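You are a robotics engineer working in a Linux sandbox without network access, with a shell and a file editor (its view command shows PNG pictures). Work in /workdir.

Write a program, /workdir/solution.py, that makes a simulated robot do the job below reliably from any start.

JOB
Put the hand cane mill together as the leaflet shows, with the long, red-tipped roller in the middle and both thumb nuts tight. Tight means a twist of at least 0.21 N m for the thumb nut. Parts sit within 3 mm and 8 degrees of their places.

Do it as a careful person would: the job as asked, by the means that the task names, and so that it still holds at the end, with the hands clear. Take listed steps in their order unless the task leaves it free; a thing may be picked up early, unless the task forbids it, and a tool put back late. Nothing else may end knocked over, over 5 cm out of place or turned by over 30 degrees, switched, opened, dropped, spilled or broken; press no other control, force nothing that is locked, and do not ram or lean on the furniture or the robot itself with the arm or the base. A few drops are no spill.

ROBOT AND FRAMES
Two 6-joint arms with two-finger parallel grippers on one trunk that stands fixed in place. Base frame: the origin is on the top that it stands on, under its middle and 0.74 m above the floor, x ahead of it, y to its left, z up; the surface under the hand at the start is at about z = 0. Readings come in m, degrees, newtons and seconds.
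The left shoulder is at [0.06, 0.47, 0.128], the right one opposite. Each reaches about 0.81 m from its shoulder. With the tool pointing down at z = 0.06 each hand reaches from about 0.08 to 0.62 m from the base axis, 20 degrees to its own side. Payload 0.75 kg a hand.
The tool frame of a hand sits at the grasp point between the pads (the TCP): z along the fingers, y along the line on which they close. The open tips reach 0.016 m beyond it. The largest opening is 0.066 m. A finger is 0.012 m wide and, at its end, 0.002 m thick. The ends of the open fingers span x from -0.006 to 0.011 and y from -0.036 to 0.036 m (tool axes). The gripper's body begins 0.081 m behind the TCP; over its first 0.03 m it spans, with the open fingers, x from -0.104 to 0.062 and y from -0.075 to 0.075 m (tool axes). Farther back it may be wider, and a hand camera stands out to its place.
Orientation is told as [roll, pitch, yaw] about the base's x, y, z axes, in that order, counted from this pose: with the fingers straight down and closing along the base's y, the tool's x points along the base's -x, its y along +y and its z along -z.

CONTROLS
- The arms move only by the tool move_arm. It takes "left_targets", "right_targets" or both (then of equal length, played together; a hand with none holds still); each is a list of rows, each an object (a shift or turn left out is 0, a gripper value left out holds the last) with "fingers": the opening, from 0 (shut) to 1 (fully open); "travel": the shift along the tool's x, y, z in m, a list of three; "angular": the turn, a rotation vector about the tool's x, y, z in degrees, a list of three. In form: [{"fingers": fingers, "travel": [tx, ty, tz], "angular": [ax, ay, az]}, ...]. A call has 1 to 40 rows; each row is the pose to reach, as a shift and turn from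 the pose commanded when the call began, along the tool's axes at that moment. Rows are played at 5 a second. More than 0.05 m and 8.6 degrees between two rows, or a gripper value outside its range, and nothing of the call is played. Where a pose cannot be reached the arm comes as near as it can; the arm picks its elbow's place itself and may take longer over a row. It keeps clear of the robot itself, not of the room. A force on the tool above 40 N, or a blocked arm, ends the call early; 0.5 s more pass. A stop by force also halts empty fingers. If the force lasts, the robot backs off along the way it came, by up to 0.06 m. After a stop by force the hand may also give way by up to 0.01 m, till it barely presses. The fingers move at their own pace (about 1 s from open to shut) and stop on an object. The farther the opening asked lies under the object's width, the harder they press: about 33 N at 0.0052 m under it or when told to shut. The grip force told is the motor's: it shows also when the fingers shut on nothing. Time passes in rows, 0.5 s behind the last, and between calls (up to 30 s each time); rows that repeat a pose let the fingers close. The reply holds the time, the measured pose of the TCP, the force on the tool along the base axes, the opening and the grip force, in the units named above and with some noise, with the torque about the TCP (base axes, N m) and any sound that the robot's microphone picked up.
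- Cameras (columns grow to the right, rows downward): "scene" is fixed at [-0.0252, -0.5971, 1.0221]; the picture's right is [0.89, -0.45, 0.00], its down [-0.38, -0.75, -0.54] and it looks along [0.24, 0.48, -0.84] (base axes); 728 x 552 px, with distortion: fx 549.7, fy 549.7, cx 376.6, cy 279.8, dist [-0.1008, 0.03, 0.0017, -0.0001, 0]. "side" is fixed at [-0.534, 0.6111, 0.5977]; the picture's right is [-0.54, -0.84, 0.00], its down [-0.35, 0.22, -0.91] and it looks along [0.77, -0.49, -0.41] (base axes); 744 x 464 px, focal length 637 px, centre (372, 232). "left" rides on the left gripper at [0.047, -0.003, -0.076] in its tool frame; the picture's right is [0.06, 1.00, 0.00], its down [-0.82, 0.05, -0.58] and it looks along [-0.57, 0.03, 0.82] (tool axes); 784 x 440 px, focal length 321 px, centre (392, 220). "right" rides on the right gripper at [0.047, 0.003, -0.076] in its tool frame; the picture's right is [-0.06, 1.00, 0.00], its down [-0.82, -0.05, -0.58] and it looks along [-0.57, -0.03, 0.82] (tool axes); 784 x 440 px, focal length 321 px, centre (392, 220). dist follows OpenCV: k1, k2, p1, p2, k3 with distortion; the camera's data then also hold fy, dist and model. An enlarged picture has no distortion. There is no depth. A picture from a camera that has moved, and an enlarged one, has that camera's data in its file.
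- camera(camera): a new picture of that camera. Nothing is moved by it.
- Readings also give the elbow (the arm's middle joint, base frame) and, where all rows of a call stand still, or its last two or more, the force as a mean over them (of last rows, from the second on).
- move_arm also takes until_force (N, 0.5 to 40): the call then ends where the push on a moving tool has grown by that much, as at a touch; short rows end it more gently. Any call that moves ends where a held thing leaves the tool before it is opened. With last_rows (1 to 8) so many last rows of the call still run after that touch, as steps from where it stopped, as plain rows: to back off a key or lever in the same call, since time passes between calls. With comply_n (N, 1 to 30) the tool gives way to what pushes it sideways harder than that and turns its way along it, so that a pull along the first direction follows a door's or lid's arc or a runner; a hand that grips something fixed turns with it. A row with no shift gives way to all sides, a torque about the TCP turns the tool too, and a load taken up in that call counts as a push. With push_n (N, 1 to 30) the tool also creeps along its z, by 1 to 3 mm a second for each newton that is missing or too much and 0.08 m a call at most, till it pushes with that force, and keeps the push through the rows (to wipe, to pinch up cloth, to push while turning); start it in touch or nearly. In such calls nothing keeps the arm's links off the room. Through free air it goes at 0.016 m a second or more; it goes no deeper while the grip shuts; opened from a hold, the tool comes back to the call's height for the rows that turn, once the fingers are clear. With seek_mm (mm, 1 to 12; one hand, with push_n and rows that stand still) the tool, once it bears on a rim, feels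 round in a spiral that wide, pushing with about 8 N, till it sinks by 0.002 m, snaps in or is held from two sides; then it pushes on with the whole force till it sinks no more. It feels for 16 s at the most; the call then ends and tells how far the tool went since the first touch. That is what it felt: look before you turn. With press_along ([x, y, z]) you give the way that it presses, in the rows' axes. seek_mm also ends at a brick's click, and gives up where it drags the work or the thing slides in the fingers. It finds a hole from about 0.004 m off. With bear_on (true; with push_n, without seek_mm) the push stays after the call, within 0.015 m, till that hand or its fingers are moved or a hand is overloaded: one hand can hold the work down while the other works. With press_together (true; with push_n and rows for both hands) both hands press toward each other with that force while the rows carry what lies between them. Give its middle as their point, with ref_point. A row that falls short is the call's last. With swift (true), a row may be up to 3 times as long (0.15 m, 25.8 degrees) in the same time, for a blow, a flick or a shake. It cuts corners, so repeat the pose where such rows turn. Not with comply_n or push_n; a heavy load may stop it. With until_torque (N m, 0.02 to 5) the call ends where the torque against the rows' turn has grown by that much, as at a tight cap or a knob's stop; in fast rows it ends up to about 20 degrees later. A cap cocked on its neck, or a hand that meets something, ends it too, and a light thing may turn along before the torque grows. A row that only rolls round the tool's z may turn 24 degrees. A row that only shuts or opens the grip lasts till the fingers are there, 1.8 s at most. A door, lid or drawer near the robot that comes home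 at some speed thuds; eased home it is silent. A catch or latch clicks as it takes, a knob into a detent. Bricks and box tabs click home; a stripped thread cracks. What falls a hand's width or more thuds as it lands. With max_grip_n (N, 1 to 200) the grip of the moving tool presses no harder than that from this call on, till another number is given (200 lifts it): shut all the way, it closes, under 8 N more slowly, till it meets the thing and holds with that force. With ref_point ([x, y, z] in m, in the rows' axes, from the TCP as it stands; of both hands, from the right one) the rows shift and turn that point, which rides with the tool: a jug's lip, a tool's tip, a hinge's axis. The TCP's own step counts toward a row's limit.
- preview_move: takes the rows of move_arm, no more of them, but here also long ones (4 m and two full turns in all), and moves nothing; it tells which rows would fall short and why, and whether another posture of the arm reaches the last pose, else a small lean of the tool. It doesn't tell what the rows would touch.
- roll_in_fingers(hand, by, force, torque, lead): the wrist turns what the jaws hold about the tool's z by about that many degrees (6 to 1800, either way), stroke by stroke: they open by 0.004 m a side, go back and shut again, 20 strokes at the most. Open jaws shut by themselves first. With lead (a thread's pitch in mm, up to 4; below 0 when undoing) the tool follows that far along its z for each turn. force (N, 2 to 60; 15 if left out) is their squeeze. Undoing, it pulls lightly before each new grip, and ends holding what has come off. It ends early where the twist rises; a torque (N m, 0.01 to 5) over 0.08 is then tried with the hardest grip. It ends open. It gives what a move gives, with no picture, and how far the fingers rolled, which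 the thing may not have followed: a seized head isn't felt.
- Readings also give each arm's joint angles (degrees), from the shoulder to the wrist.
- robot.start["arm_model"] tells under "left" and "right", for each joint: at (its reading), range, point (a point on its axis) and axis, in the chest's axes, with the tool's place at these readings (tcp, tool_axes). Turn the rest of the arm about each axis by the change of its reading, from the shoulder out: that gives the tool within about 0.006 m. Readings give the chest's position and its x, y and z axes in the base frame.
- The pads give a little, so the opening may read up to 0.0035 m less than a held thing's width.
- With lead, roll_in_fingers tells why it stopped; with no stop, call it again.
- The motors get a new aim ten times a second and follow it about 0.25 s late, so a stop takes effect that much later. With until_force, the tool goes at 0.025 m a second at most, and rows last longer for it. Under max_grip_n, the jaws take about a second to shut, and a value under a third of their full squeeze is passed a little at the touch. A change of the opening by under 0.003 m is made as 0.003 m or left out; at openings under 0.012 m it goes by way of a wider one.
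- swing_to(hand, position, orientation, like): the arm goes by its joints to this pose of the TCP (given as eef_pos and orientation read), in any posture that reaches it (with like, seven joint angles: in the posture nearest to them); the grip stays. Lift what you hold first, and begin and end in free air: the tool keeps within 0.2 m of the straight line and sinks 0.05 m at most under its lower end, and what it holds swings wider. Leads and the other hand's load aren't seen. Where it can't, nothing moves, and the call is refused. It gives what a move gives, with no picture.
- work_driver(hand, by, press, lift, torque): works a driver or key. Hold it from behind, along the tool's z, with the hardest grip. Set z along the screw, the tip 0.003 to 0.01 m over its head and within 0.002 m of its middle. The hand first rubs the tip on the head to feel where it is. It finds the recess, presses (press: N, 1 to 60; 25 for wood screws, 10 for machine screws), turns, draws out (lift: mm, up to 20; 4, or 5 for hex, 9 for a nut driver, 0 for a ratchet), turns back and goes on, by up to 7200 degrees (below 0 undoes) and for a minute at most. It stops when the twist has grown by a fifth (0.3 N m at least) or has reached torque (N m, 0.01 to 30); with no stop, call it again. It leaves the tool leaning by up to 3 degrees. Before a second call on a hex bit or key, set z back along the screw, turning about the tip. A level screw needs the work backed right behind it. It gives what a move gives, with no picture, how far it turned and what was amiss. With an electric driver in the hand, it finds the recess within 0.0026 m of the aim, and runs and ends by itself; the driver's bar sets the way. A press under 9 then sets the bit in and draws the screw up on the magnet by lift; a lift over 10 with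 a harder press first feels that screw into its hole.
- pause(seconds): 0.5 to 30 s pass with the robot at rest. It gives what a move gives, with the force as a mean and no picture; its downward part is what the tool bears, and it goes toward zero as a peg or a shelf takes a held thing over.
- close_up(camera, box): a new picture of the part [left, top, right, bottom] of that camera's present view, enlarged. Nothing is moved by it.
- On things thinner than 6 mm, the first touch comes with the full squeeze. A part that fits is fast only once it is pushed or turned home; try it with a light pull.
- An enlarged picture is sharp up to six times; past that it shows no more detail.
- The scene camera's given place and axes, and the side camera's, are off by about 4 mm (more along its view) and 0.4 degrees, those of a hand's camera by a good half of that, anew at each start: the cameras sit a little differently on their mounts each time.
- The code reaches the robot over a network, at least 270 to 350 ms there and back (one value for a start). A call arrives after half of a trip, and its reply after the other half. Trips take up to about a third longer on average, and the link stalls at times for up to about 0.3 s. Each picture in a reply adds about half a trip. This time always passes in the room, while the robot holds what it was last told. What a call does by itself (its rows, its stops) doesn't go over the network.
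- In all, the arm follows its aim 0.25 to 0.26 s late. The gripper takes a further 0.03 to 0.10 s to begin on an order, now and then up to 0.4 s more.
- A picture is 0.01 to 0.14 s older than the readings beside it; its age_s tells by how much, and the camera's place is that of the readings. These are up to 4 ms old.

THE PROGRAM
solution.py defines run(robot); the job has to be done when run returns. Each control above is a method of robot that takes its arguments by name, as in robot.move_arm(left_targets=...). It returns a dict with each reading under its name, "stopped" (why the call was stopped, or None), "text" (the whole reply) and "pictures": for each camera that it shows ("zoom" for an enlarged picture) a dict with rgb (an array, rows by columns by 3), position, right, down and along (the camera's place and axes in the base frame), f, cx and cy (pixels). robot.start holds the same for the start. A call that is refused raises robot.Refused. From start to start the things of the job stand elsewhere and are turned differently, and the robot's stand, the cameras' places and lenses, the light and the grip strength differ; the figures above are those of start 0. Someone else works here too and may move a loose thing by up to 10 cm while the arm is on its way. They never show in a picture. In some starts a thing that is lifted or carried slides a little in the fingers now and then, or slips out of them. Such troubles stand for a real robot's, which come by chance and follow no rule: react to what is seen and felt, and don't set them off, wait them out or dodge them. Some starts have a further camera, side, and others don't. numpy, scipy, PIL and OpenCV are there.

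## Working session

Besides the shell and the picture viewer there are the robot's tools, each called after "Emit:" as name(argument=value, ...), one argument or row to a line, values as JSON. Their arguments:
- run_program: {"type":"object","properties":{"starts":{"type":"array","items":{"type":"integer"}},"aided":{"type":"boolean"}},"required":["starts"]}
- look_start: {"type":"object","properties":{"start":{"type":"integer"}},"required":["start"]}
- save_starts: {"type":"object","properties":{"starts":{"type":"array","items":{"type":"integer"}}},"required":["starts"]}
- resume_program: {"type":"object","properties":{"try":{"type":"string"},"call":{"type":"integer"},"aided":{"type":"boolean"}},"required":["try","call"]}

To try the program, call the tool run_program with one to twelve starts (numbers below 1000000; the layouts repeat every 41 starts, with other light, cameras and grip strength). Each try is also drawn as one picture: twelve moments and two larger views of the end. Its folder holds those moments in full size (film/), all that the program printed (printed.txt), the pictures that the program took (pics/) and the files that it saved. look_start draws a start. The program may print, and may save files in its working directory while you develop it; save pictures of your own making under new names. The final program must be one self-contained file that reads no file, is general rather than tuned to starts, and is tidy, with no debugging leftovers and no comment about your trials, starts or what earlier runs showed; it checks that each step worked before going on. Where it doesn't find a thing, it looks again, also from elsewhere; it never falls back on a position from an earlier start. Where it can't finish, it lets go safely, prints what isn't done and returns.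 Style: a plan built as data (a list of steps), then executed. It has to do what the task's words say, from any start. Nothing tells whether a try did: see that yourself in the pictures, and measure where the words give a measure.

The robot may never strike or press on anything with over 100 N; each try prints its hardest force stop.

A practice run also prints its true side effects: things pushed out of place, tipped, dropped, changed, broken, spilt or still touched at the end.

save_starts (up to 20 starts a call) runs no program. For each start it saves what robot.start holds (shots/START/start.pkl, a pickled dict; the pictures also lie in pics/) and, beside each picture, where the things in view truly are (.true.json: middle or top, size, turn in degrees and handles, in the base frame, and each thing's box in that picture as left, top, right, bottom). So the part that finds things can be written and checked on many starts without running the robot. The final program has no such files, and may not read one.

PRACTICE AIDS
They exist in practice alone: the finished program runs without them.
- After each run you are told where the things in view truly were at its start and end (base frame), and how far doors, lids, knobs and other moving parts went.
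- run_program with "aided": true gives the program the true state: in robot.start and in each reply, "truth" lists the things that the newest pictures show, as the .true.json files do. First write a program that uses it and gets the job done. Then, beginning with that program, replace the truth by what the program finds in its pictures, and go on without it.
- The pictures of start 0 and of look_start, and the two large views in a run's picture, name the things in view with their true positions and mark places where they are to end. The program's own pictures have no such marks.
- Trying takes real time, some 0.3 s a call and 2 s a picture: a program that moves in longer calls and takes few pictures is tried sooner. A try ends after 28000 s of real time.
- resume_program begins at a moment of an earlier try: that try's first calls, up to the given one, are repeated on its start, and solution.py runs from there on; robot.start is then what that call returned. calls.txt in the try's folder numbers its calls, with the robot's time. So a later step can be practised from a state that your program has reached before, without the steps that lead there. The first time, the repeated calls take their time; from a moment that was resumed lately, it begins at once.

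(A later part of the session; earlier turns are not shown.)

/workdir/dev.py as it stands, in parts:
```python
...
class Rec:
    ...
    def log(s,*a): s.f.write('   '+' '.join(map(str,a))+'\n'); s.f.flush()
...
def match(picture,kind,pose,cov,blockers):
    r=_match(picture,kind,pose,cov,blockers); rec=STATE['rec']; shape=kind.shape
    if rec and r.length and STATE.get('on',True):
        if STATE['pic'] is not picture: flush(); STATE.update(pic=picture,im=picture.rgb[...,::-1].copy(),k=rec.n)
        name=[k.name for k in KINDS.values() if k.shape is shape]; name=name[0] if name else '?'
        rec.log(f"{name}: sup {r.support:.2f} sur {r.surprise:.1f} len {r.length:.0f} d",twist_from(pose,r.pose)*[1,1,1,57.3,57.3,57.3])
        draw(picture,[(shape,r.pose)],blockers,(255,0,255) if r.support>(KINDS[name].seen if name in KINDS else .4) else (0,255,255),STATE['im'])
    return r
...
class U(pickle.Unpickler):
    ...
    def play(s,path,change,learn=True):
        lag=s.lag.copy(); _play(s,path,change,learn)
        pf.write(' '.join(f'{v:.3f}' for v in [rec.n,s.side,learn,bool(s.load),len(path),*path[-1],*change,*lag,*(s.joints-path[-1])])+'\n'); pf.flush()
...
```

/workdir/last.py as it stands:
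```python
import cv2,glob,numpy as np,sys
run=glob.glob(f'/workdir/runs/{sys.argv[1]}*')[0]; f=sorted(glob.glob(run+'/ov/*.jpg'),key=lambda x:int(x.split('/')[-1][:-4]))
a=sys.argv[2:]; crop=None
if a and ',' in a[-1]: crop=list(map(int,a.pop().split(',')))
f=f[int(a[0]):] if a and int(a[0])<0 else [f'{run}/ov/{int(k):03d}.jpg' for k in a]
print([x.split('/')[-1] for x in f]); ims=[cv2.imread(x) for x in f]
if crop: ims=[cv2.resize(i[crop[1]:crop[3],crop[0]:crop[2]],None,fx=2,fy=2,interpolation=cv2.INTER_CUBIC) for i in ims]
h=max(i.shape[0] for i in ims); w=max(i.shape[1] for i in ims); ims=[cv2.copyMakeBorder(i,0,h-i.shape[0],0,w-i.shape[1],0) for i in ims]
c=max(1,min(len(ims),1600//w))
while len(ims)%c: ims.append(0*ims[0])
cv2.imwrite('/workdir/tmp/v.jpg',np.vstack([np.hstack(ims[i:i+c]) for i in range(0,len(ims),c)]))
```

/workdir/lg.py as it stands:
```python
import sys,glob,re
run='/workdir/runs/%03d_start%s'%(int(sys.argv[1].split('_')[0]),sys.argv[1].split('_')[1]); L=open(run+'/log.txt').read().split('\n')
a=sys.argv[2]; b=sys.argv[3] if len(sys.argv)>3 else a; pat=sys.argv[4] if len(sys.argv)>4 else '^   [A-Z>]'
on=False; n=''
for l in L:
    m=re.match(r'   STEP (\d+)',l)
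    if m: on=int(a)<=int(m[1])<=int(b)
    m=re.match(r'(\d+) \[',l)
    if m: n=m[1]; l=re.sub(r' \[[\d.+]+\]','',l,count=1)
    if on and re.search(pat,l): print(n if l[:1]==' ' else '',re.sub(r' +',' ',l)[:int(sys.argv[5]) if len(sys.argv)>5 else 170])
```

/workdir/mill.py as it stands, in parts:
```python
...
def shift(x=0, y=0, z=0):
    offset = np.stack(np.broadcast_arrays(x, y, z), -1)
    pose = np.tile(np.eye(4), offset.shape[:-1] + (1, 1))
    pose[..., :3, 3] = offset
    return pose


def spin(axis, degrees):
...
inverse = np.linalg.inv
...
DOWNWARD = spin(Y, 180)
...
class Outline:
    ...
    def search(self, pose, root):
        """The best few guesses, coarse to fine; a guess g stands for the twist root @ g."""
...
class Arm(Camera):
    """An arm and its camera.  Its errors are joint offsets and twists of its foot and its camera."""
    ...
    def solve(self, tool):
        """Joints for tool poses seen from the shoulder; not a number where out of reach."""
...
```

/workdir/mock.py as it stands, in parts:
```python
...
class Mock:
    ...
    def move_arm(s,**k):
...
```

```bash
cd /workdir && cat > f2.py <<'E'
import dev,re,glob
from dev import *
for f in sorted(glob.glob('runs/03[57]_start*/log.txt')):
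    rows=[]
    for l in open(f):
        m=re.search(r'^(\d+) .*move_arm.* ([lr]) \[(.*?)\] \[(.*?)\] gap ([\d.]+) grip [\d.]+ F \[(.*?)\]',l)
        if m:
            p=np.array(m[3].split(),float); o=np.array(m[4].split(),float); F=np.array(m[6].split(','),float)
            T=shift(*p)@spin(Z,o[2])@spin(Y,o[1])@spin(X,o[0])@DOWNWARD; a=Arm.__new__(Arm); a.side=-1 if m[2]=='l' else 1
            q=a.solve(inverse(shift(60,-470*a.side,128))@T); rows.append([a.side,q[2],np.linalg.norm(F)*np.sin(np.radians(q[2]-11.3)/2)*.3])
    R=np.array(rows); print(f[5:17],[(np.percentile(R[(R[:,0]==s)&(R[:,1]<70),2],[50,90,100]).round(1),'min elbow',np.sort(R[R[:,0]==s,1])[[0,5,30]].round()) for s in (-1,1)])
E
python3 f2.py; sed -n '/^147 /,/^150 /p' runs/037_start4/log.txt | cut -c1-420 | grep -v '^   [a-z]'; grep -n "^14[5-9]\|^150" runs/037_start4/calls.txt | cut -c1-200
```

```text
035_start1/l [(array([1.1, 2.1, 2.4]), 'min elbow', array([45., 52., 58.])), (array([1.2, 1.8, 2.1]), 'min elbow', array([38., 49., 80.]))]
035_start13/ [(array([0.9, 2. , 2.8]), 'min elbow', array([42., 45., 50.])), (array([0.8, 1.7, 2.4]), 'min elbow', array([39., 45., 55.]))]
035_start16/ [(array([1.4, 2.2, 2.3]), 'min elbow', array([29., 40., 79.])), (array([1.2, 2. , 2.6]), 'min elbow', array([36., 47., 57.]))]
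035_start2/l [(array([1.1, 1.9, 2.8]), 'min elbow', array([43., 49., 53.])), (array([1.1, 1.9, 2.6]), 'min elbow', array([37., 67., 97.]))]
035_start3/l [(array([1.1, 1.9, 2.6]), 'min elbow', array([31., 39., 54.])), (array([1. , 1.9, 2.4]), 'min elbow', array([35., 40., 48.]))]
035_start6/l [(array([1.2, 2.1, 2.6]), 'min elbow', array([46., 49., 57.])), (array([1.1, 2.1, 2.4]), 'min elbow', array([30., 39., 46.]))]
037_start0/l [(array([0.9, 1.6, 2.6]), 'min elbow', array([28., 36., 45.])), (array([1.1, 1.8, 2.4]), 'min elbow', array([44., 47., 55.]))]
037_start1/l [(array([1. , 1.9, 2.2]), 'min elbow', array([47., 52., 55.])), (array([1. , 2. , 2.5]), 'min elbow', array([37., 42., 49.]))]
037_start12/ [(array([1.2, 2.1, 3.3]), 'min elbow', array([44., 48., 58.])), (array([0.9, 1.8, 2.2]), 'min elbow', array([44., 48., 61.]))]
037_start13/ [(array([1. , 1.9, 2.4]), 'min elbow', array([32., 44., 56.])), (array([0.9, 2. , 2.6]), 'min elbow', array([48., 56., 65.]))]
037_start15/ [(array([1. , 2. , 2.6]), 'min elbow', array([33., 40., 52.])), (array([1.1, 2.1, 2.7]), 'min elbow', array([33., 45., 51.]))]
037_start21/ [(array([1. , 1.8, 2.8]), 'min elbow', array([29., 43., 65.])), (array([0.8, 1.7, 2.4]), 'min elbow', array([34., 41., 48.]))]
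037_start4/l [(array([1. , 1.8, 2.2]), 'min elbow', array([31., 37., 65.])), (array([1. , 1.5, 2. ]), 'min elbow', array([32., 42., 57.]))]
037_start5/l [(array([1. , 1.8, 2.1]), 'min elbow', array([36., 43., 51.])), (array([0.9, 1.8, 2.6]), 'min elbow', array([27., 32., 47.]))]
037_start7/l [(array([1.1, 2. , 2.7]), 'min elbow', array([41., 43., 47.])), (array([1.1, 1.9, 3.1]), 'min elbow', array([33., 42., 53.]))]
037_start9/l [(array([0.8, 1.8, 2.6]), 'min elbow', array([33., 36., 45.])), (array([0.8, 1.8, 2. ]), 'min elbow', array([38., 49., 85.]))]
147 [0.4+4.9] move_arm t=427.1 r [303.3  81.  119.4] [  0.8 -17.7  67.5] gap 13.4 grip 26.1 F [-6.5, -16.3, -6.7] stopped in row 4 (right hand): the force on the tool passed its limit at 40 N (the readings are from after the stop); the commanded pose is now the measured one ['stops so far: 1, the hardest at 40 N', 'stopped in row 4 (right hand): the force on the tool passed its limit at 40 N (the readings are from af
   > Trying to fit the middle roller: right arm stopped: stopped in row 4 (right hand): the force on the tool passed its limit at 40 N (the readings are from after the stop); the commanded pose is now the measured one
148 [0.0+3.0] pause t=428.9   ['stops so far: 1, the hardest at 40 N']
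149 [0.0+2.4] swing_to t=429.9 r [303.2  80.4 110.8] [  0.8 -16.8  67.4] gap 13.4 grip 26.1 F [0.9, 0.2, 0.1]  ['stops so far: 1, the hardest at 40 N']
150 [0.3+5.9] move_arm t=432.2 r [307.5  87.5 125.4] [  0.6 -20.   67.5] gap 13.4 grip 26.4 F [0.1, -0.2, -3.0] stopped in row 7 (right hand): the force on the tool passed its limit at 40 N (the readings are from after the stop); the commanded pose is now the measured one ['stops so far: 2, the hardest at 40 N', 'stopped in row 7 (right hand): the force on the tool passed its limit at 40 N (the readings are from afte
145:145 424.7 s move_arm
146:146 425.0 s camera
147:147 427.1 s move_arm
148:148 428.9 s pause
149:149 429.9 s swing_to
150:150 432.2 s move_arm
```

```bash
cd /workdir && cat > f3.py <<'E'
import numpy as np,glob,re
np.set_printoptions(suppress=True,linewidth=200,precision=1)
out=[]
for d in sorted(glob.glob('runs/037_start*')):
    P=np.loadtxt(d+'/play.txt'); L=open(d+'/log.txt').read()
    step={}; s=0
    for l in L.split('\n'):
        if m:=re.match(r'   STEP (\d+)',l): s=int(m[1])
        if m:=re.match(r'(\d+) \[',l): step[int(m[1])]=s
    for r in P:
        n,side,learn,load,rows=r[:5]; q=r[5:11]; ch=r[11:17]
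        e=min(q[2],q[2]-ch[2]); 
        if rows>2 and e<54 and abs(ch[1])>1: out.append((d[9:],int(n),step[int(n)],int(load),int(rows),round(q[2]-ch[2]),round(q[2]),round(q[1]),ch[1:3].round(1)))
print(len(out))
for o in out:
    if o[3] and o[2] in(3,4,5): print(*o)
print('others, lowest'); 
for o in sorted(out,key=lambda o:min(o[5],o[6]))[:22]: print(*o)
E
python3 f3.py
```

```text
524
start0 164 4 1 10 59 51 36 [ 5.8 -7.3]
start0 189 5 1 13 81 44 40 [ 40.4 -37. ]
start0 191 5 1 11 45 36 46 [ 6.1 -8.9]
start1 199 3 1 11 57 52 36 [ 4.7 -5.3]
start1 224 4 1 24 62 53 19 [ 1.4 -9.4]
start1 225 4 1 9 54 65 26 [ 8.9 11.4]
start1 307 5 1 11 48 65 15 [-25.2  17.1]
start12 142 3 1 11 62 53 19 [-13.4  -8.9]
start12 143 3 1 17 52 71 23 [ 2.9 19.2]
start13 188 3 1 9 71 49 36 [ 27.2 -21.4]
start13 190 3 1 10 49 43 41 [ 4.5 -6.1]
start15 220 5 1 24 70 51 23 [ -4.  -18.7]
start15 221 5 1 8 51 44 39 [15.5 -7.6]
start15 223 5 1 10 44 37 44 [ 5.5 -7.3]
start21 245 4 1 11 61 49 37 [ 23.9 -11.8]
start21 247 4 1 10 49 44 42 [ 4.6 -5.2]
start21 272 5 1 11 40 32 32 [-11.9  -8. ]
start21 273 5 1 20 32 85 18 [-16.   52.4]
start21 297 5 1 11 53 68 12 [-24.5  15. ]
start4 153 3 1 11 50 48 27 [-15.2  -1.3]
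start4 154 3 1 16 49 103 -12 [-39.4  54.1]
start4 183 4 1 11 54 42 40 [ 23.  -12.4]
start4 206 5 1 7 43 34 48 [ 1.  -8.2]
start4 221 5 1 11 37 37 33 [-16.1   0.2]
start4 222 5 1 25 37 62 18 [-15.7  24.3]
start5 209 5 1 10 55 50 37 [ 4.8 -5.7]
start7 300 5 1 11 56 50 37 [ 4.6 -5.4]
start9 251 5 1 12 57 47 30 [-13.8 -10.2]
start9 252 5 1 23 33 60 21 [-19.   27.6]
start9 253 5 1 23 47 74 12 [-19.   27.6]
others, lowest
start1 7 0 0 19 5 71 -8 [-56.4  66. ]
start5 662 17 0 24 5 76 -1 [-73.4  71.5]
start9 45 1 0 23 6 71 -6 [-59.3  65.3]
start1 473 10 0 28 10 78 -2 [-72.9  67.9]
start4 7 0 0 19 10 73 -9 [-53.9  62.2]
start4 31 0 0 24 10 72 -7 [-58.2  62.6]
start9 594 12 0 27 10 78 -2 [-72.3  67.8]
start21 36 0 0 24 11 73 -7 [-57.6  61.7]
start12 499 9 0 24 12 79 -2 [-71.5  67. ]
start5 369 9 0 23 12 79 -2 [-71.7  66.9]
start7 483 9 0 23 12 79 -2 [-71.9  66.4]
start7 592 13 0 28 13 79 -2 [-72.2  66.1]
start5 483 13 0 27 15 80 -2 [-71.5  64.9]
start12 387 7 0 26 16 80 1 [-78.6  64.1]
start13 664 15 0 24 18 81 -3 [-69.1  63. ]
start15 390 9 0 24 18 81 -4 [-68.7  62.9]
start0 368 10 0 27 20 81 -3 [-69.1  61.5]
start5 45 1 0 20 20 76 -10 [-51.2  55.9]
start13 384 7 0 26 22 82 0 [-75.6  59.7]
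start5 604 16 0 24 22 82 -4 [-67.6  60. ]
start21 568 14 0 29 23 82 -7 [-62.4  59.4]
start21 667 15 0 30 23 82 -6 [-63.1  59.6]
```

```bash
cd /workdir && python3 lg.py 37_4 5 5 '^(\d+ (move|swing)|   (CHOOSE|CARRY|LOAD|SEATED))' 125 | sed 's/stops so far.*//; s/t=[0-9.]* //; s/move_arm//' | sed -n '2,22p'; python3 lg.py 37_21 5 5 '^(\d+ (move|swing)|   (CHOOSE|CARRY|LOAD|SEATED))' 125 | sed 's/stops so far.*//; s/t=[0-9.]* //; s/move_arm//' | sed -n '1,16p'; awk '$1>=140 && $1<=154 || $1>=203 && $1<=222' runs/037_start4/play.txt | cut -d' ' -f1,5,7,8,13,14,19,20,25,26
```

```text
 198  l [574.2 146.5 169.7] [ 1.5 -20.9 -27.2] gap 32.5 grip 0.0 F [8.9, -5.0, 4.1] ['
 199  l [575. 146.1 168.3] [ 1.5 -21. -27.2] gap 32.5 grip 0.0 F [13.2, -8.6, 6.3] ['
 201  l [583.2 140.2 126.2] [ 1.4 -19.6 -26.6] gap 32.5 grip 0.0 F [-8.3, 5.8, -4.7] ['
 202  l [590.3 137.4 112.5] [ 1.3 -20.3 -26.6] gap 32.5 grip 0.0 F [3.2, -2.2, 1.3] ['
 203  l [590.8 137.6 103.2] [ 1.3 -19.6 -26.4] gap 32.5 grip 0.0 F [3.6, -1.4, 0.4] ['
 204  l [591.1 137.5 103.4] [ 1.4 -19.7 -26.5] gap 13.4 grip 25.8 F [8.3, -6.5, 0.7] ['
205  LOAD True [ 0.69 1.08 -1.41 -0.25 0.08 0.32] gap 13.4
 206  l [589.8 138.6 133.9] [ 1.5 -19. -26.4] gap 13.4 grip 26.3 F [-0.7, 1.0, -2.8] ['
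207  LOAD True [ 0.73 1.04 -1.4 -0.04 0.16 -0.11] gap 13.4
 208  l [600. 131.5 155.6] [ 0.8 -23.5 -26.2] gap 13.4 grip 26.1 F [-8.6, 6.0, -5.4] stopped in row 7 (left ha
 210 swing_to l [599. 132.3 141.7] [ 1.1 -21.9 -26.3] gap 13.4 grip 26.0 F [-7.6, 6.4, -4.7] ['
 211  l [591.7 137.1 123.3] [ 1.5 -18.8 -26.4] gap 13.4 grip 26.3 F [-19.1, 13.2, -8.8] stopped in row 3 (left
 213 swing_to l [590.6 137.7 113.2] [ 1.6 -17.8 -26.5] gap 13.4 grip 26.2 F [4.7, -4.4, 2.0] ['
 214  l [574.2 148. 117.7] [ 2.1 -12.4 -26.6] gap 13.4 grip 26.1 F [10.5, -7.4, 1.6] stopped in row 6 (left ha
 216 swing_to l [572.9 148.7 105.8] [ 2.3 -11. -26.6] gap 13.4 grip 26.3 F [-2.1, 0.8, -1.1] ['
 217  l [573.6 147.6 106.3] [ 2.1 -11.5 -26.7] gap 13.4 grip 26.2 F [-2.7, 2.2, -2.1] stopped in row 4 (left h
 219  l [572.1 147.8 105.2] [ 1.7 -11.7 -26.6] gap 13.4 grip 25.8 F [20.0, -12.6, -4.6] ['
 220 swing_to l [571.6 148.4 103.7] [ 1.8 -11.4 -26.6] gap 13.4 grip 25.6 F [4.3, -1.5, 8.0] ['
 221  l [573.6 145.8 271.9] [ -1. -32.4 -26. ] gap 13.4 grip 26.0 F [20.7, -12.7, 8.2] ['
 222  l [168.5 -7.1 255.2] [ -0.7 -18.9 -121. ] gap 13.4 grip 26.2 F [-3.0, 6.5, -11.2] ['
 223  l [185.6 -54.4 134.5] [ -0.3 -19.4 -121.4] gap 13.4 grip 25.8 F [-0.7, -0.6, -4.8] ['
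260  CHOOSE short roller [541. 119. 0.] 0/13 left angle 14 w 14 tilt 14
 261  l [531.9 126. 343. ] [ 0.4 -36.3 -32. ] gap 32.5 grip 0.0 F [-4.8, 4.8, -5.5] ['
 262  l [530.9 124.8 161.9] [ 3.1 -14.1 -33. ] gap 32.5 grip 0.2 F [-7.7, 6.3, -5.3] ['
 263  l [531. 124.7 162.2] [ 3.1 -14.2 -33. ] gap 32.5 grip 0.1 F [-5.6, 4.5, -3.1] ['
 265  l [538.3 119.8 127.8] [ 3.1 -14.1 -33.2] gap 32.5 grip 0.0 F [-9.3, 6.8, -4.5] ['
 266  l [542.4 118.1 113.2] [ 3. -14.2 -33.2] gap 32.5 grip 0.1 F [-14.2, 10.4, -5.9] ['
 267  l [542.4 117.6 104.3] [ 3.1 -13.6 -33.6] gap 32.5 grip 0.1 F [1.4, -0.7, -1.1] ['
 268  l [543.3 117.3 103.8] [ 3. -13.8 -33.6] gap 13.7 grip 21.7 F [2.2, -1.3, -1.1] ['
269  LOAD True [ 2.1 0.08 -1.96 -0.33 0.61 0.17] gap 13.7
 270  l [542.6 117.7 136.5] [ 2.9 -13.7 -33.4] gap 13.7 grip 21.5 F [10.5, -7.4, 1.4] ['
271  LOAD True [ 2.11 0.04 -1.96 -0.05 0.68 0.15] gap 13.7
 272  l [546.6 114.2 297.9] [ 0.8 -33.8 -32.6] gap 13.7 grip 22.4 F [22.7, -17.5, 8.7] ['
 273  l [245.7 20.7 131. ] [ 2.2 -12.3 -76.7] gap 13.7 grip 22.1 F [1.2, -3.1, -5.6] ['
274  LOAD True [ 2.11 -0.04 -1.97 -0.26 0.18 0. ] gap 13.7
 275  l [246.3 20.5 115.4] [ 2.6 -13. -77.2] gap 13.7 grip 22.0 F [2.8, -3.8, -2.7] ['
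275  CARRY [240. 20. 12.] miss [1.1 0.1 1.4]
140.000 4.000 38.507 53.261 3.084 0.242 0.044 -0.284 -0.279 0.409
141.000 4.000 40.416 52.876 2.216 -0.851 -0.068 -0.121 -0.122 -0.097
142.000 3.000 41.003 52.710 0.558 0.242 -0.117 -0.159 -0.022 0.171
145.000 7.000 40.889 46.805 -0.181 -5.929 -0.125 -0.091 0.097 0.241
153.000 11.000 26.586 48.328 -15.206 -1.343 -0.086 0.005 1.138 0.349
154.000 16.000 -11.669 102.806 -39.393 54.128 0.369 0.145 0.393 0.009
203.000 3.000 46.963 42.306 0.164 1.246 0.195 -0.267 -0.040 0.293
206.000 7.000 47.955 34.315 1.001 -8.205 0.179 -0.150 0.137 0.084
219.000 3.000 49.783 34.059 0.362 -2.326 0.233 -0.116 -0.639 2.573
221.000 11.000 33.099 36.880 -16.142 0.180 0.233 -0.116 0.640 0.600
222.000 25.000 18.058 61.809 -15.680 24.329 0.489 0.124 0.187 0.299
```

```bash
cd /workdir && python3 lg.py 37_12 14 14 '^(   (CHOOSE|CARRY|LOAD|SEATED|>))' 125 | awk 'NR<=34 || NR>150' | cut -c1-100 | head -70
```

```text
651  CHOOSE bronze bush [350. 97. -0.] 0/-0 left angle 0 w 30 tilt 0
660  LOAD True [ 0.71 0.48 0.58 -1.37 -0.33 0.17] gap 27.6
662  LOAD True [ 0.35 0.32 0.42 -1.36 -1.85 -0.01] gap 27.6
665  LOAD True [ 0.43 0.31 0.09 -1.3 -2.33 -0.08] gap 27.6
666  CARRY [250.9 50.2 153.5] miss [-1.1 -0.2 0.8]
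667  CARRY [250.8 50.3 153.5] miss [ 0.8 1.6 -2.4]
668  CARRY [250.8 50.2 153.5] miss [-0.2 -0.6 -0. ]
669  CARRY [250.7 50.3 153.5] miss [ 0. -0.3 0.2]
670  CARRY [250.8 50.3 142.5] miss [-0.7 0.1 0.8]
671  CARRY [250.9 50.4 132.3] miss [0.3 0.2 1.9]
672  CARRY [251. 50.5 123.2] miss [ 0.5 -0.4 1.8]
673  CARRY [251. 50.5 114. ] miss [ 0.4 -1.4 6. ]
674  CARRY [251.1 50.6 109. ] miss [ 0.8 -2.4 9. ]
675  CARRY [251.1 50.6 106.9] miss [ 1.2 -2.8 10.3]
676  LOAD True [ 1.75 -0.63 -2.84 1.45 0.94 0. ] gap 27.6
677  CARRY [252.1 50.5 124.1] miss [-0.8 0.3 1.4]
678  CARRY [252.1 50.5 124.1] miss [-0.5 0. 0.8]
679  CARRY [252.2 50.5 124.1] miss [-0.2 -0.4 0.6]
680  CARRY [252.3 50.5 113.1] miss [ 0.1 -1.2 6.1]
681  CARRY [252.3 50.6 108.2] miss [ 0.3 -1.6 8.5]
682  CARRY [252.3 50.6 105.7] miss [ 0.6 -2.1 10.8]
683  LOAD True [ 2.66 -1.08 -7.29 3.18 3.88 -0.01] gap 27.6
684  CARRY [250.9 51.7 124.9] miss [ 0.5 -1.4 0.7]
685  CARRY [250.9 51.8 124.9] miss [-0.1 -0.1 0.6]
686  CARRY [251. 51.7 113.9] miss [-0.1 -0.6 4. ]
687  CARRY [251.1 51.8 106.9] miss [-0.1 -0.7 10.8]
688  LOAD True [ 2.53 -1.04 -7.02 3.25 5.06 -0.32] gap 27.6
689  CARRY [249.3 51.1 121.4] miss [ 1.2 -0.4 -1. ]
690  CARRY [249.7 50.5 121.3] miss [ 0.5 0.2 -0.6]
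691  CARRY [249.9 50.5 110.3] miss [0.4 0.3 7.2]
692  CARRY [249.9 50.6 106.6] miss [ 0.5 0.3 10.9]
693  LOAD True [ 2.48 -1.01 -6.82 3.07 5.59 -0.58] gap 27.6
694  CARRY [250.6 49.6 121.2] miss [-0.5 1.3 1.6]
695  CARRY [250.9 49.3 121.2] miss [ 0.2 -0.1 0. ]
811  > Trying to fit the left bush: nowhere to put the bronze bush
```

```bash
cd /workdir && python3 lg.py 37_12 14 14 '^(   (CHOOSE|LOAD|SEATED|>|short))' 125 | cut -c1-100 | head -48; python3 last.py runs/037_start12 650 676 683 700 | tail -1; ls runs/037_start12/ov | tail -30 | tr '\n' ' '
```

```text
651  short roller: sup 0.53 sur 0.5 len 368 d [ 0.05 -0.04 -0. -0.04 -0.01 -0.09]
651  short roller: sup 0.64 sur 0.4 len 470 d [ 0.01 0.02 -0.15 -0.01 -0.18 0.24]
651  short roller: sup 0.63 sur 2.1 len 472 d [ 0.02 0.02 -0.16 -0.03 -5.97 8.59]
651  short roller: sup 0.54 sur 3.5 len 469 d [ 0.03 0.01 -0.13 -0.06 -9.88 14.23]
651  short roller: sup 0.54 sur 3.7 len 470 d [ 0. -0.02 -0.12 0.05 10.48 -15.14]
651  short roller: sup 0.63 sur 2.0 len 470 d [ 0.01 -0. -0.14 0.02 5.62 -8.13]
651  CHOOSE bronze bush [350. 97. -0.] 0/-0 left angle 0 w 30 tilt 0
655  short roller: sup 0.85 sur 0.6 len 105 d [ 0.01 -0.08 -0.06 -0.09 0. 0.01]
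660  LOAD True [ 0.71 0.48 0.58 -1.37 -0.33 0.17] gap 27.6
662  LOAD True [ 0.35 0.32 0.42 -1.36 -1.85 -0.01] gap 27.6
665  short roller: sup 0.50 sur 0.4 len 285 d [-0.07 -0.01 -0.04 0. 0.12 -0.04]
665  LOAD True [ 0.43 0.31 0.09 -1.3 -2.33 -0.08] gap 27.6
676  short roller: sup 0.23 sur 1.1 len 548 d [ 0.13 0.14 -0.06 0.1 0.31 -0.51]
676  LOAD True [ 1.75 -0.63 -2.84 1.45 0.94 0. ] gap 27.6
683  short roller: sup 0.16 sur 1.2 len 541 d [ 0.12 0.05 -0.01 0.04 -0.09 -0.23]
683  LOAD True [ 2.66 -1.08 -7.29 3.18 3.88 -0.01] gap 27.6
688  short roller: sup 0.58 sur 0.7 len 554 d [ 0.08 0.05 -0.13 -0.04 -0.08 -0.03]
688  LOAD True [ 2.53 -1.04 -7.02 3.25 5.06 -0.32] gap 27.6
693  short roller: sup 0.56 sur 0.9 len 543 d [ 0.02 0.04 -0.19 -0.11 0.01 -0.05]
693  LOAD True [ 2.48 -1.01 -6.82 3.07 5.59 -0.58] gap 27.6
698  short roller: sup 0.29 sur 1.7 len 528 d [-0.19 0.02 -0.12 -0.08 0.26 0.01]
698  LOAD True [ 2.09 -0.69 -8.17 6.12 7.72 0.87] gap 26.2
706  short roller: sup 0.57 sur 0.4 len 522 d [ 0. 0.01 -0.05 0.01 0.1 -0.04]
706  LOAD True [ 2.13 -0.85 -8.25 7.77 8.71 1.83] gap 26.0
714  short roller: sup 0.58 sur 2.5 len 518 d [ 0.34 -0.11 -0.05 -0.15 -0.25 -0.17]
714  LOAD True [ 2.13 -0.89 -8.26 8.53 9.42 2.16] gap 26.0
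722  short roller: sup 0.20 sur 1.6 len 508 d [-0.11 -0.13 -0.02 -0.16 0.14 0.06]
722  LOAD True [ 2.15 -0.88 -8.25 8.7 9.54 2.26] gap 26.0
728  short roller: sup 0.18 sur 2.6 len 510 d [-0.24 -0.21 -0.07 -0.27 0.23 0.05]
728  LOAD True [ 2.25 -0.93 -8.45 9. 10.01 2.28] gap 26.2
736  short roller: sup 0.25 sur 3.5 len 500 d [-0.34 -0.25 -0.07 -0.34 0.32 0.12]
736  LOAD True [ 2.27 -0.96 -8.55 9.26 10.31 2.38] gap 26.0
744  short roller: sup 0.58 sur 3.0 len 502 d [-0.37 0.12 -0.07 0.12 0.32 0.23]
744  LOAD True [ 2.29 -0.91 -8.85 8.97 9.83 2.36] gap 26.0
751  short roller: sup 0.57 sur 4.0 len 512 d [ 0.37 0.36 0.01 0.39 -0.34 -0.04]
751  LOAD True [ 2.16 -1.01 -8.64 9.65 9.41 3.27] gap 26.0
759  short roller: sup 0.58 sur 5.9 len 495 d [ 0.69 0.42 0.05 0.44 -0.62 -0.09]
759  LOAD True [ 3.5 -1.24 -11.86 9.82 9.31 3.53] gap 26.0
765  short roller: sup 0.24 sur 3.0 len 492 d [ 0.4 -0.08 0.01 -0.11 -0.34 -0.15]
765  LOAD True [ 3.7 -1.33 -12.73 8.79 7.49 3.61] gap 25.5
772  short roller: sup 0.59 sur 3.0 len 495 d [ 0.43 -0.06 -0.05 -0.12 -0.36 -0.09]
772  LOAD True [ 3.39 -1.5 -12.54 8.96 8.12 3.43] gap 25.5
780  short roller: sup 0.24 sur 3.3 len 490 d [-0.2 -0.36 -0.05 -0.39 0.18 0.05]
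780  LOAD True [ 3.33 -1.51 -12.43 8.99 8.14 3.45] gap 25.5
788  short roller: sup 0.21 sur 3.0 len 485 d [-0.33 -0.14 -0.07 -0.21 0.29 0.16]
788  LOAD True [ 3.36 -1.51 -12.56 8.95 7.99 3.49] gap 25.5
792  short roller: sup 0.08 sur 3.0 len 508 d [-0.17 0.34 0.03 0.35 0.17 0.05]
792  LOAD True [ 2.39 -1.11 -10.58 9.24 9.25 3.06] gap 25.5
624.jpg 626.jpg 629.jpg 638.jpg 647.jpg 651.jpg 655.jpg 660.jpg 662.jpg 665.jpg 676.jpg 683.jpg 688.jpg 693.jpg 698.jpg 706.jpg 714.jpg 722.jpg 728.jpg 736.jpg 744.jpg 751.jpg 759.jpg 765.jpg 772.jpg 780.jpg 788.jpg 792.jpg 797.jpg 805.jpg Traceback (most recent call last):
  File "/workdir/last.py", line 2, in <module>
    run=glob.glob(f'/workdir/runs/{sys.argv[1]}*')[0]; f=sorted(glob.glob(run+'/ov/*.jpg'),key=lambda x:int(x.split('/')[-1][:-4]))
        ~~~~~~~~~~~~~~~~~~~~~~~~~~~~~~~~~~~~~~~~~~^^^
IndexError: list index out of range
```

```bash
cd /workdir && cat last.py; python3 last.py 037_start12 665 676 688 805 200,60,600,400
```

```text
import cv2,glob,numpy as np,sys
run=glob.glob(f'/workdir/runs/{sys.argv[1]}*')[0]; f=sorted(glob.glob(run+'/ov/*.jpg'),key=lambda x:int(x.split('/')[-1][:-4]))
a=sys.argv[2:]; crop=None
if a and ',' in a[-1]: crop=list(map(int,a.pop().split(',')))
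f=f[int(a[0]):] if a and int(a[0])<0 else [f'{run}/ov/{int(k):03d}.jpg' for k in a]
print([x.split('/')[-1] for x in f]); ims=[cv2.imread(x) for x in f]
if crop: ims=[cv2.resize(i[crop[1]:crop[3],crop[0]:crop[2]],None,fx=2,fy=2,interpolation=cv2.INTER_CUBIC) for i in ims]
h=max(i.shape[0] for i in ims); w=max(i.shape[1] for i in ims); ims=[cv2.copyMakeBorder(i,0,h-i.shape[0],0,w-i.shape[1],0) for i in ims]
c=max(1,min(len(ims),1600//w))
while len(ims)%c: ims.append(0*ims[0])
cv2.imwrite('/workdir/tmp/v.jpg',np.vstack([np.hstack(ims[i:i+c]) for i in range(0,len(ims),c)]))
['665.jpg', '676.jpg', '688.jpg', '805.jpg']
```

View /workdir/tmp/v.jpg

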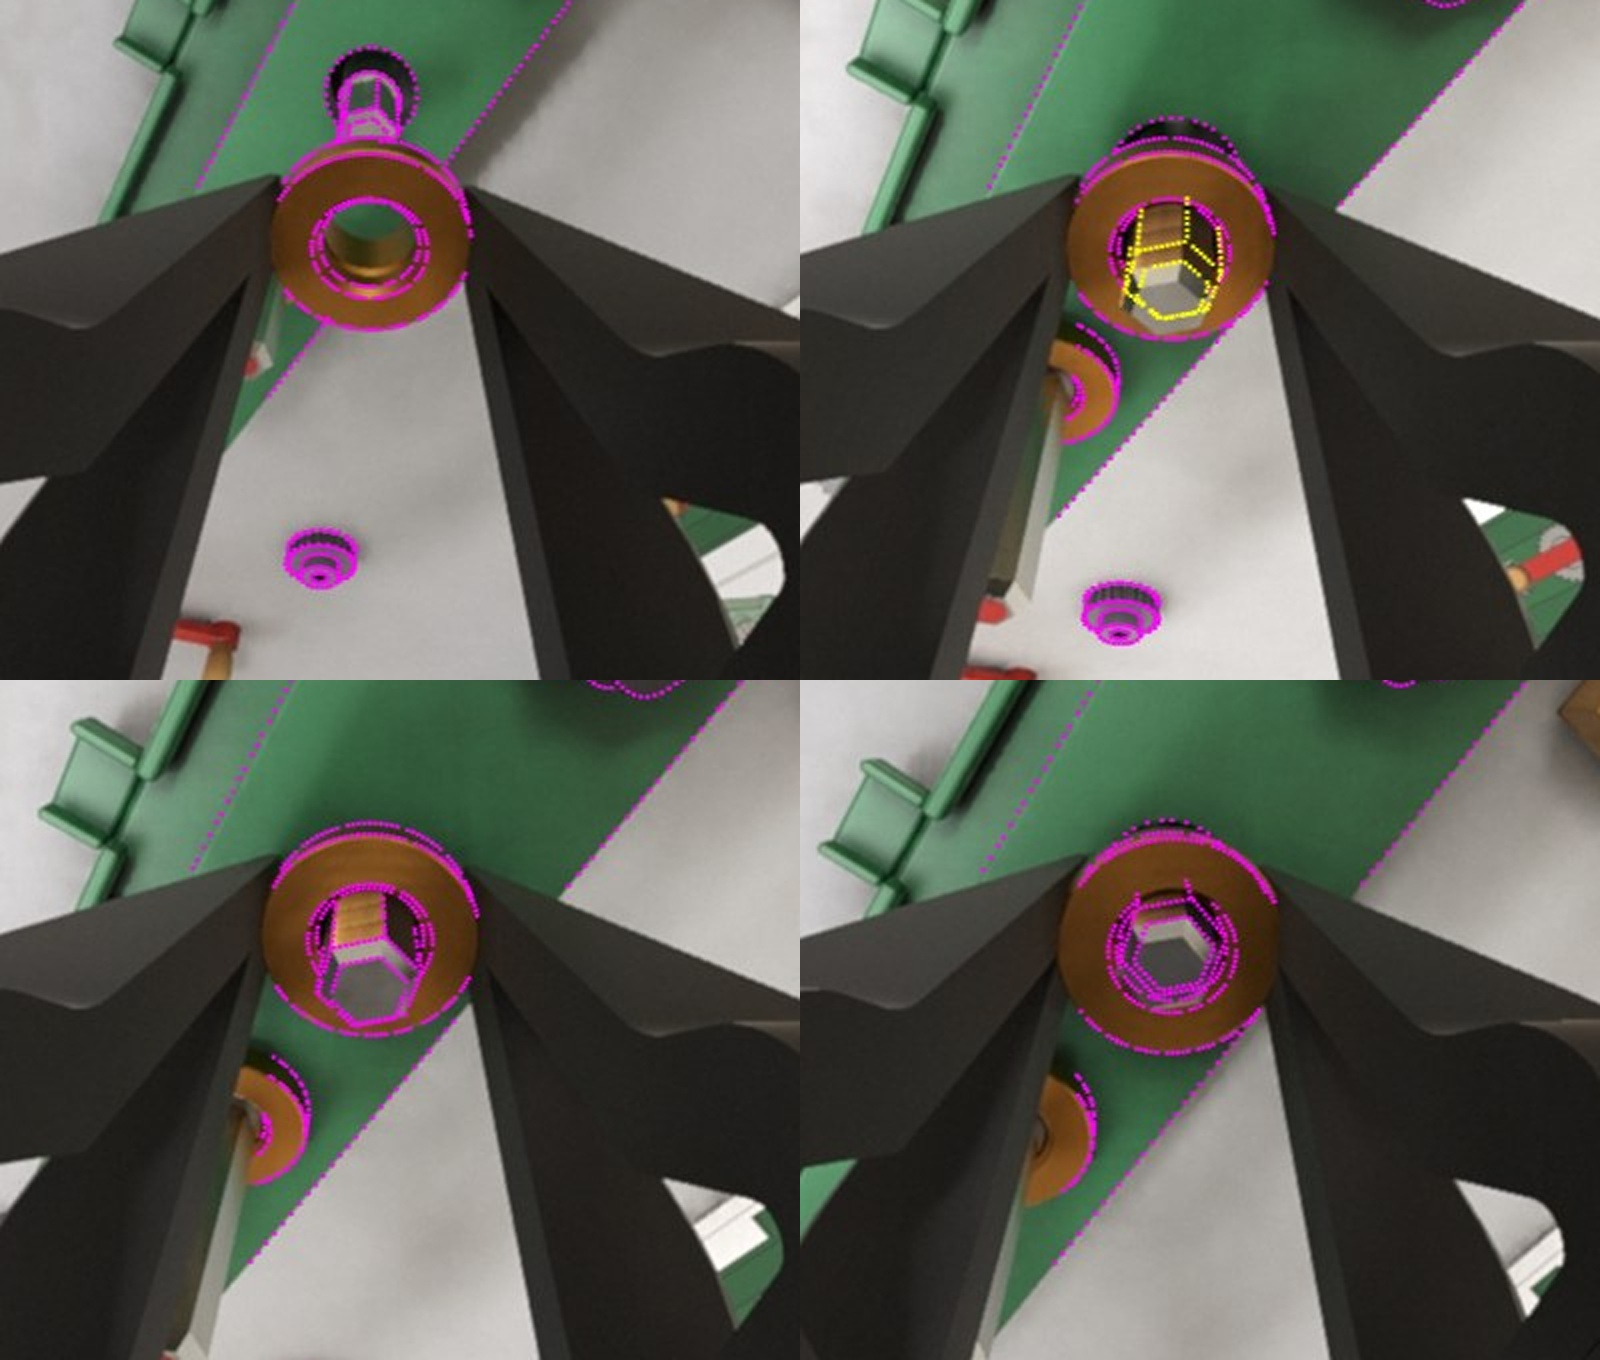

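```bash
cd /workdir && for s in 0 15 9; do echo == $s; python3 lg.py 37_$s 19 19 '^(   (CHOOSE|CARRY|LOAD|SEATED|>|crank))' 110 | awk '/CHOOSE/{c++} c==1' | tail -19; done
```

```text
== 0
725  crank: sup 0.83 sur 0.6 len 641 d [ 0.21 0.43 1.29 -0.73 0.13 0.17]
725  LOAD True [-0.7 -0.17 -1.86 0.14 0.72 0.59] gap 17.1
728  crank: sup 0.79 sur 1.0 len 660 d [ 0.12 1.21 -0.4 -2.5 0.18 -0.15]
728  LOAD True [-0.72 -0.22 -1.23 0.06 -1.79 0.36] gap 17.1
729  CARRY [300.8 -50.4 174.5] miss [-0.3 -1.1 -2.6]
730  CARRY [300.9 -50.3 174.7] miss [0.7 0.8 2.5]
731  CARRY [300.8 -50.5 174.3] miss [-0.4 -0.7 -0.4]
732  CARRY [300.9 -50.3 174.6] miss [0. 0. 0.8]
733  CARRY [300.7 -50.4 163.5] miss [-0.2 -0.4 0.5]
734  CARRY [300.6 -50.4 153. ] miss [-0.3 -0.2 1. ]
735  CARRY [300.5 -50.4 145. ] miss [-0.2 -0.5 3.4]
736  crank: sup 0.74 sur 1.3 len 676 d [ 0.33 1.54 -1.54 -3.02 0.55 0.1 ]
736  LOAD True [-1.17 -0.16 -1.4 0.41 -4.83 0.13] gap 17.1
737  CARRY [300.5 -50.4 150. ] miss [-0.1 0. 1.3]
740  crank: sup 0.69 sur 3.1 len 661 d [ 0.02 0.15 -3.64 0.73 -2.9 5.66]
743  crank: sup 0.79 sur 2.3 len 598 d [-0.44 0.54 -0.48 0.3 -4.33 5.85]
745  crank: sup 0.62 sur 2.1 len 474 d [-0.19 0.34 -1.89 0.66 -3.76 5.22]
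745  > Trying to fit the crank: the crank does not sit as it should
748  crank: sup 0.71 sur 1.3 len 535 d [ 0.1 0.18 0.6 -1.16 0.13 0.19]
== 15
742  crank: sup 0.85 sur 0.2 len 654 d [ 0.01 -0.17 -0.53 0.24 0.03 0.03]
742  LOAD True [-2.4 0.03 -2.15 -0.17 0.82 -0.38] gap 17.1
745  crank: sup 0.78 sur 0.3 len 659 d [ 0.09 0.16 0.44 -0.45 0.16 0.15]
745  LOAD True [-2.15 0.09 -1.54 0.02 0.36 -0.35] gap 17.1
746  CARRY [293.1 -2.4 174. ] miss [ 0.7 -1. -3.8]
747  CARRY [293.2 -2.1 174.8] miss [ 0. -0.9 -1.5]
748  CARRY [293.1 -2.1 174.7] miss [-0.1 -0.7 -1.3]
749  CARRY [293.3 -2.2 174.7] miss [0.9 1.1 1.7]
750  CARRY [293.2 -2.3 174.3] miss [ 0.7 -0.4 -1.3]
751  CARRY [293.2 -2.2 163.6] miss [-0. -0.6 -2.4]
752  CARRY [293.2 -2.1 150.2] miss [-0.2 -0.8 -0.5]
753  crank: sup 0.83 sur 0.2 len 543 d [ 0.13 0.08 0.05 -0.29 0.16 0.07]
753  LOAD True [-2.13 0.14 -1.35 0.17 0.06 -0.39] gap 17.1
754  CARRY [293.1 -2.1 150.1] miss [0.3 0.6 2.7]
757  crank: sup 0.61 sur 3.3 len 725 d [-0.41 1.52 -4.6 -0.03 -4.81 5.53]
760  crank: sup 0.57 sur 2.6 len 582 d [-0.95 1.41 -2.56 2.35 -5.53 5.85]
762  crank: sup 0.55 sur 2.1 len 665 d [-0.62 1.22 -2.2 1.8 -4.29 5.33]
762  > Trying to fit the crank: the crank does not sit as it should
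765  crank: sup 0.59 sur 1.9 len 1305 d [ 0.12 0.16 -0.03 -0.53 -0.7 -0.45]
== 9
899  CHOOSE crank [ 393. -135. -0.] 0/-54 right angle 0 w 17 tilt 0
905  crank: sup 0.70 sur 0.4 len 862 d [-0.26 -0.38 -0.36 -0.05 -0.09 0.08]
910  crank: sup 0.73 sur 0.5 len 1196 d [ 0.12 0.31 1.29 -0.28 -0.17 -0.01]
910  LOAD True [ 0.99 -0.07 0.74 0.18 0.26 -0.15] gap 17.2
912  crank: sup 0.72 sur 0.1 len 1117 d [ 0.04 0.03 -0.17 0.02 0.09 0.03]
912  LOAD True [ 1.05 -0.09 0.59 0.09 0.24 -0.17] gap 17.2
914  crank: sup 0.67 sur 0.3 len 1121 d [ 0.07 0.15 0.19 -0.64 0.33 0.05]
914  LOAD True [ 1.05 -0.15 0.21 -0.17 0.9 -0.31] gap 17.2
915  CARRY [ 240. -140. 12.] miss [ 0.7 0.2 -1.1]
916  CARRY [ 240.2 -140. 3.9] miss [-0.2 -0.7 1.5]
917  CARRY [ 240. -140. 3.9] miss [0.4 1.2 1.7]
918  CARRY [ 240. -140.1 4.1] miss [ 0.5 0.1 -0.1]
919  CARRY [ 240. -140. -2.] miss [0.4 0.1 2.5]
922  crank: sup 0.53 sur 0.8 len 830 d [-1.28 0.05 -0.08 -0.06 0.16 -0.08]
```

```bash
cd /workdir && python3 lg.py 37_0 19 19 '^(\d+ move|   (CHOOSE|CARRY|LOAD|SEATED|>|crank))' 110 | sed 's/t=[0-9.]* //; s/move_arm//; s/grip.*//' | awk '$1>=732' ; python3 last.py 037_start0 736 740 743 745
```

```text
 732  r [286.8 -81. 195.2] [ 0. -0.4 72.3] gap 17.1 
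732  CARRY [300.9 -50.3 174.6] miss [0. 0. 0.8]
 733  r [286.5 -81.4 183.8] [ 0.1 -0.3 72.3] gap 17.1 
733  CARRY [300.7 -50.4 163.5] miss [-0.2 -0.4 0.5]
 734  r [286.2 -81.3 173.7] [ 0.3 -0.4 72.2] gap 17.1 
734  CARRY [300.6 -50.4 153. ] miss [-0.3 -0.2 1. ]
 735  r [286.3 -81.6 168.1] [ 0.3 -0.5 72.2] gap 17.1 
735  CARRY [300.5 -50.4 145. ] miss [-0.2 -0.5 3.4]
736  crank: sup 0.74 sur 1.3 len 676 d [ 0.33 1.54 -1.54 -3.02 0.55 0.1 ]
736  LOAD True [-1.17 -0.16 -1.4 0.41 -4.83 0.13] gap 17.1
 737  r [296.1 -82. 170.4] [-0.6 2.4 86.9] gap 17.1 
737  CARRY [300.5 -50.4 150. ] miss [-0.1 0. 1.3]
 738  r [296.1 -81.9 170.6] [-0.6 2.4 86.9] gap 35.1 
 739  r [296.8 -77.6 227.7] [-0.7 2.1 86.7] gap 35.1 
740  crank: sup 0.69 sur 3.1 len 661 d [ 0.02 0.15 -3.64 0.73 -2.9 5.66]
 741  r [257. -83.7 303.9] [-19. -2.8 63.7] gap 35.1 
 742  r [257. -83.8 303.8] [-19. -2.8 63.7] gap 66.0 
743  crank: sup 0.79 sur 2.3 len 598 d [-0.44 0.54 -0.48 0.3 -4.33 5.85]
 744  r [ 298.4 -101.5 312.5] [-0.2 -2.1 81.8] gap 66.0 
745  crank: sup 0.62 sur 2.1 len 474 d [-0.19 0.34 -1.89 0.66 -3.76 5.22]
745  > Trying to fit the crank: the crank does not sit as it should
 747  r [297.3 -32.1 209.1] [-0.2 -1.9 91.1] gap 66.0 
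748  crank: sup 0.71 sur 1.3 len 535 d [ 0.1 0.18 0.6 -1.16 0.13 0.19]
748  CHOOSE crank [301. -51. 150.] 1/-97 right angle 0 w 17 tilt 1
 749  r [293.1 -83.2 225. ] [ 0.3 -2.5 80.3] gap 66.0 
 750  r [292.9 -83.5 225.2] [ 0.4 -2.4 80.3] gap 35.1 
751  crank: sup 0.57 sur 1.1 len 661 d [ 0.1 -0.25 -0.48 0.04 -0.03 0. ]
 752  r [292.3 -83.8 192.8] [ 0.5 -2.5 80.2] gap 35.1 
 753  r [292.7 -84.8 176.3] [ 0.2 -2.4 80.2] gap 35.1 
 754  r [291.5 -84. 171.9] [ 0.2 -2.5 80.2] gap 35.1 
 755  r [291.8 -83.5 171.8] [ 0.1 -2.7 80.2] gap 17.4 
756  crank: sup 0.74 sur 0.8 len 660 d [-0.28 -0.14 -1.56 -0.92 -0.25 -0.22]
756  LOAD True [-1.16 -0.12 -0.21 -0.27 -0.96 0. ] gap 17.4
 757  r [292.1 -82.9 203.7] [ 0.3 -2.7 80.3] gap 17.1 
758  crank: sup 0.80 sur 0.8 len 599 d [-0.11 0.6 1.75 -1.02 -0.28 0.16]
758  LOAD True [-0.05 -0.05 1.57 -0.47 -1.96 0.29] gap 17.1
 759  r [293. -82.6 218.3] [ 0.4 -0.2 81.3] gap 17.1 
760  crank: sup 0.79 sur 0.1 len 594 d [-0.01 -0.01 -0.06 0.01 -0.03 -0.06]
760  LOAD True [-0.09 -0.06 1.52 -0.52 -1.95 0.26] gap 17.1
 761  r [292.4 -83.3 194.5] [ 0.5 0.1 81.2] gap 17.1 
761  CARRY [300.7 -50.4 174.4] miss [-0.3 -0.4 -2.7]
 762  r [292.7 -83.1 197.2] [ 0.5 -0.1 81.2] gap 17.1 
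762  CARRY [300.8 -50.3 174.6] miss [ 0. -0.3 -0.1]
 763  r [292.6 -83.4 184.9] [ 0.4 0.1 81.3] gap 17.1 
763  CARRY [300.6 -50.3 163.5] miss [-0. -0.6 -1.4]
 764  r [292.5 -83. 174. ] [ 0.3 -0.1 81.3] gap 17.1 
764  CARRY [300.5 -50.4 151.1] miss [ 0. -0.1 0.2]
 765  r [292.4 -82.8 170.7] [ 0.2 -0.3 81.3] gap 17.1 
765  CARRY [300.5 -50.4 145. ] miss [-0. 0.1 3.1]
766  crank: sup 0.74 sur 1.3 len 605 d [ 0.15 1.69 -1.51 -3.02 0.46 0.27]
766  LOAD True [-0.55 -0.09 1.33 -0.17 -5. 0.24] gap 17.1
 767  r [296.4 -82.1 173.9] [-0.4 2.9 87.1] gap 17.1 
767  CARRY [300.5 -50.4 150. ] miss [0.2 0.6 1.8]
 768  r [296.6 -82. 172.3] [-0.4 2.7 87.1] gap 35.1 
 769  r [297.3 -77.6 229. ] [-0.6 2.4 87.2] gap 35.1 
770  crank: sup 0.71 sur 2.9 len 661 d [-0.64 -0.01 -3.28 1.86 -0.75 0.57]
770  SEATED [ 0.5 -1.5 2.8] 2/-91
['736.jpg', '740.jpg', '743.jpg', '745.jpg']
```

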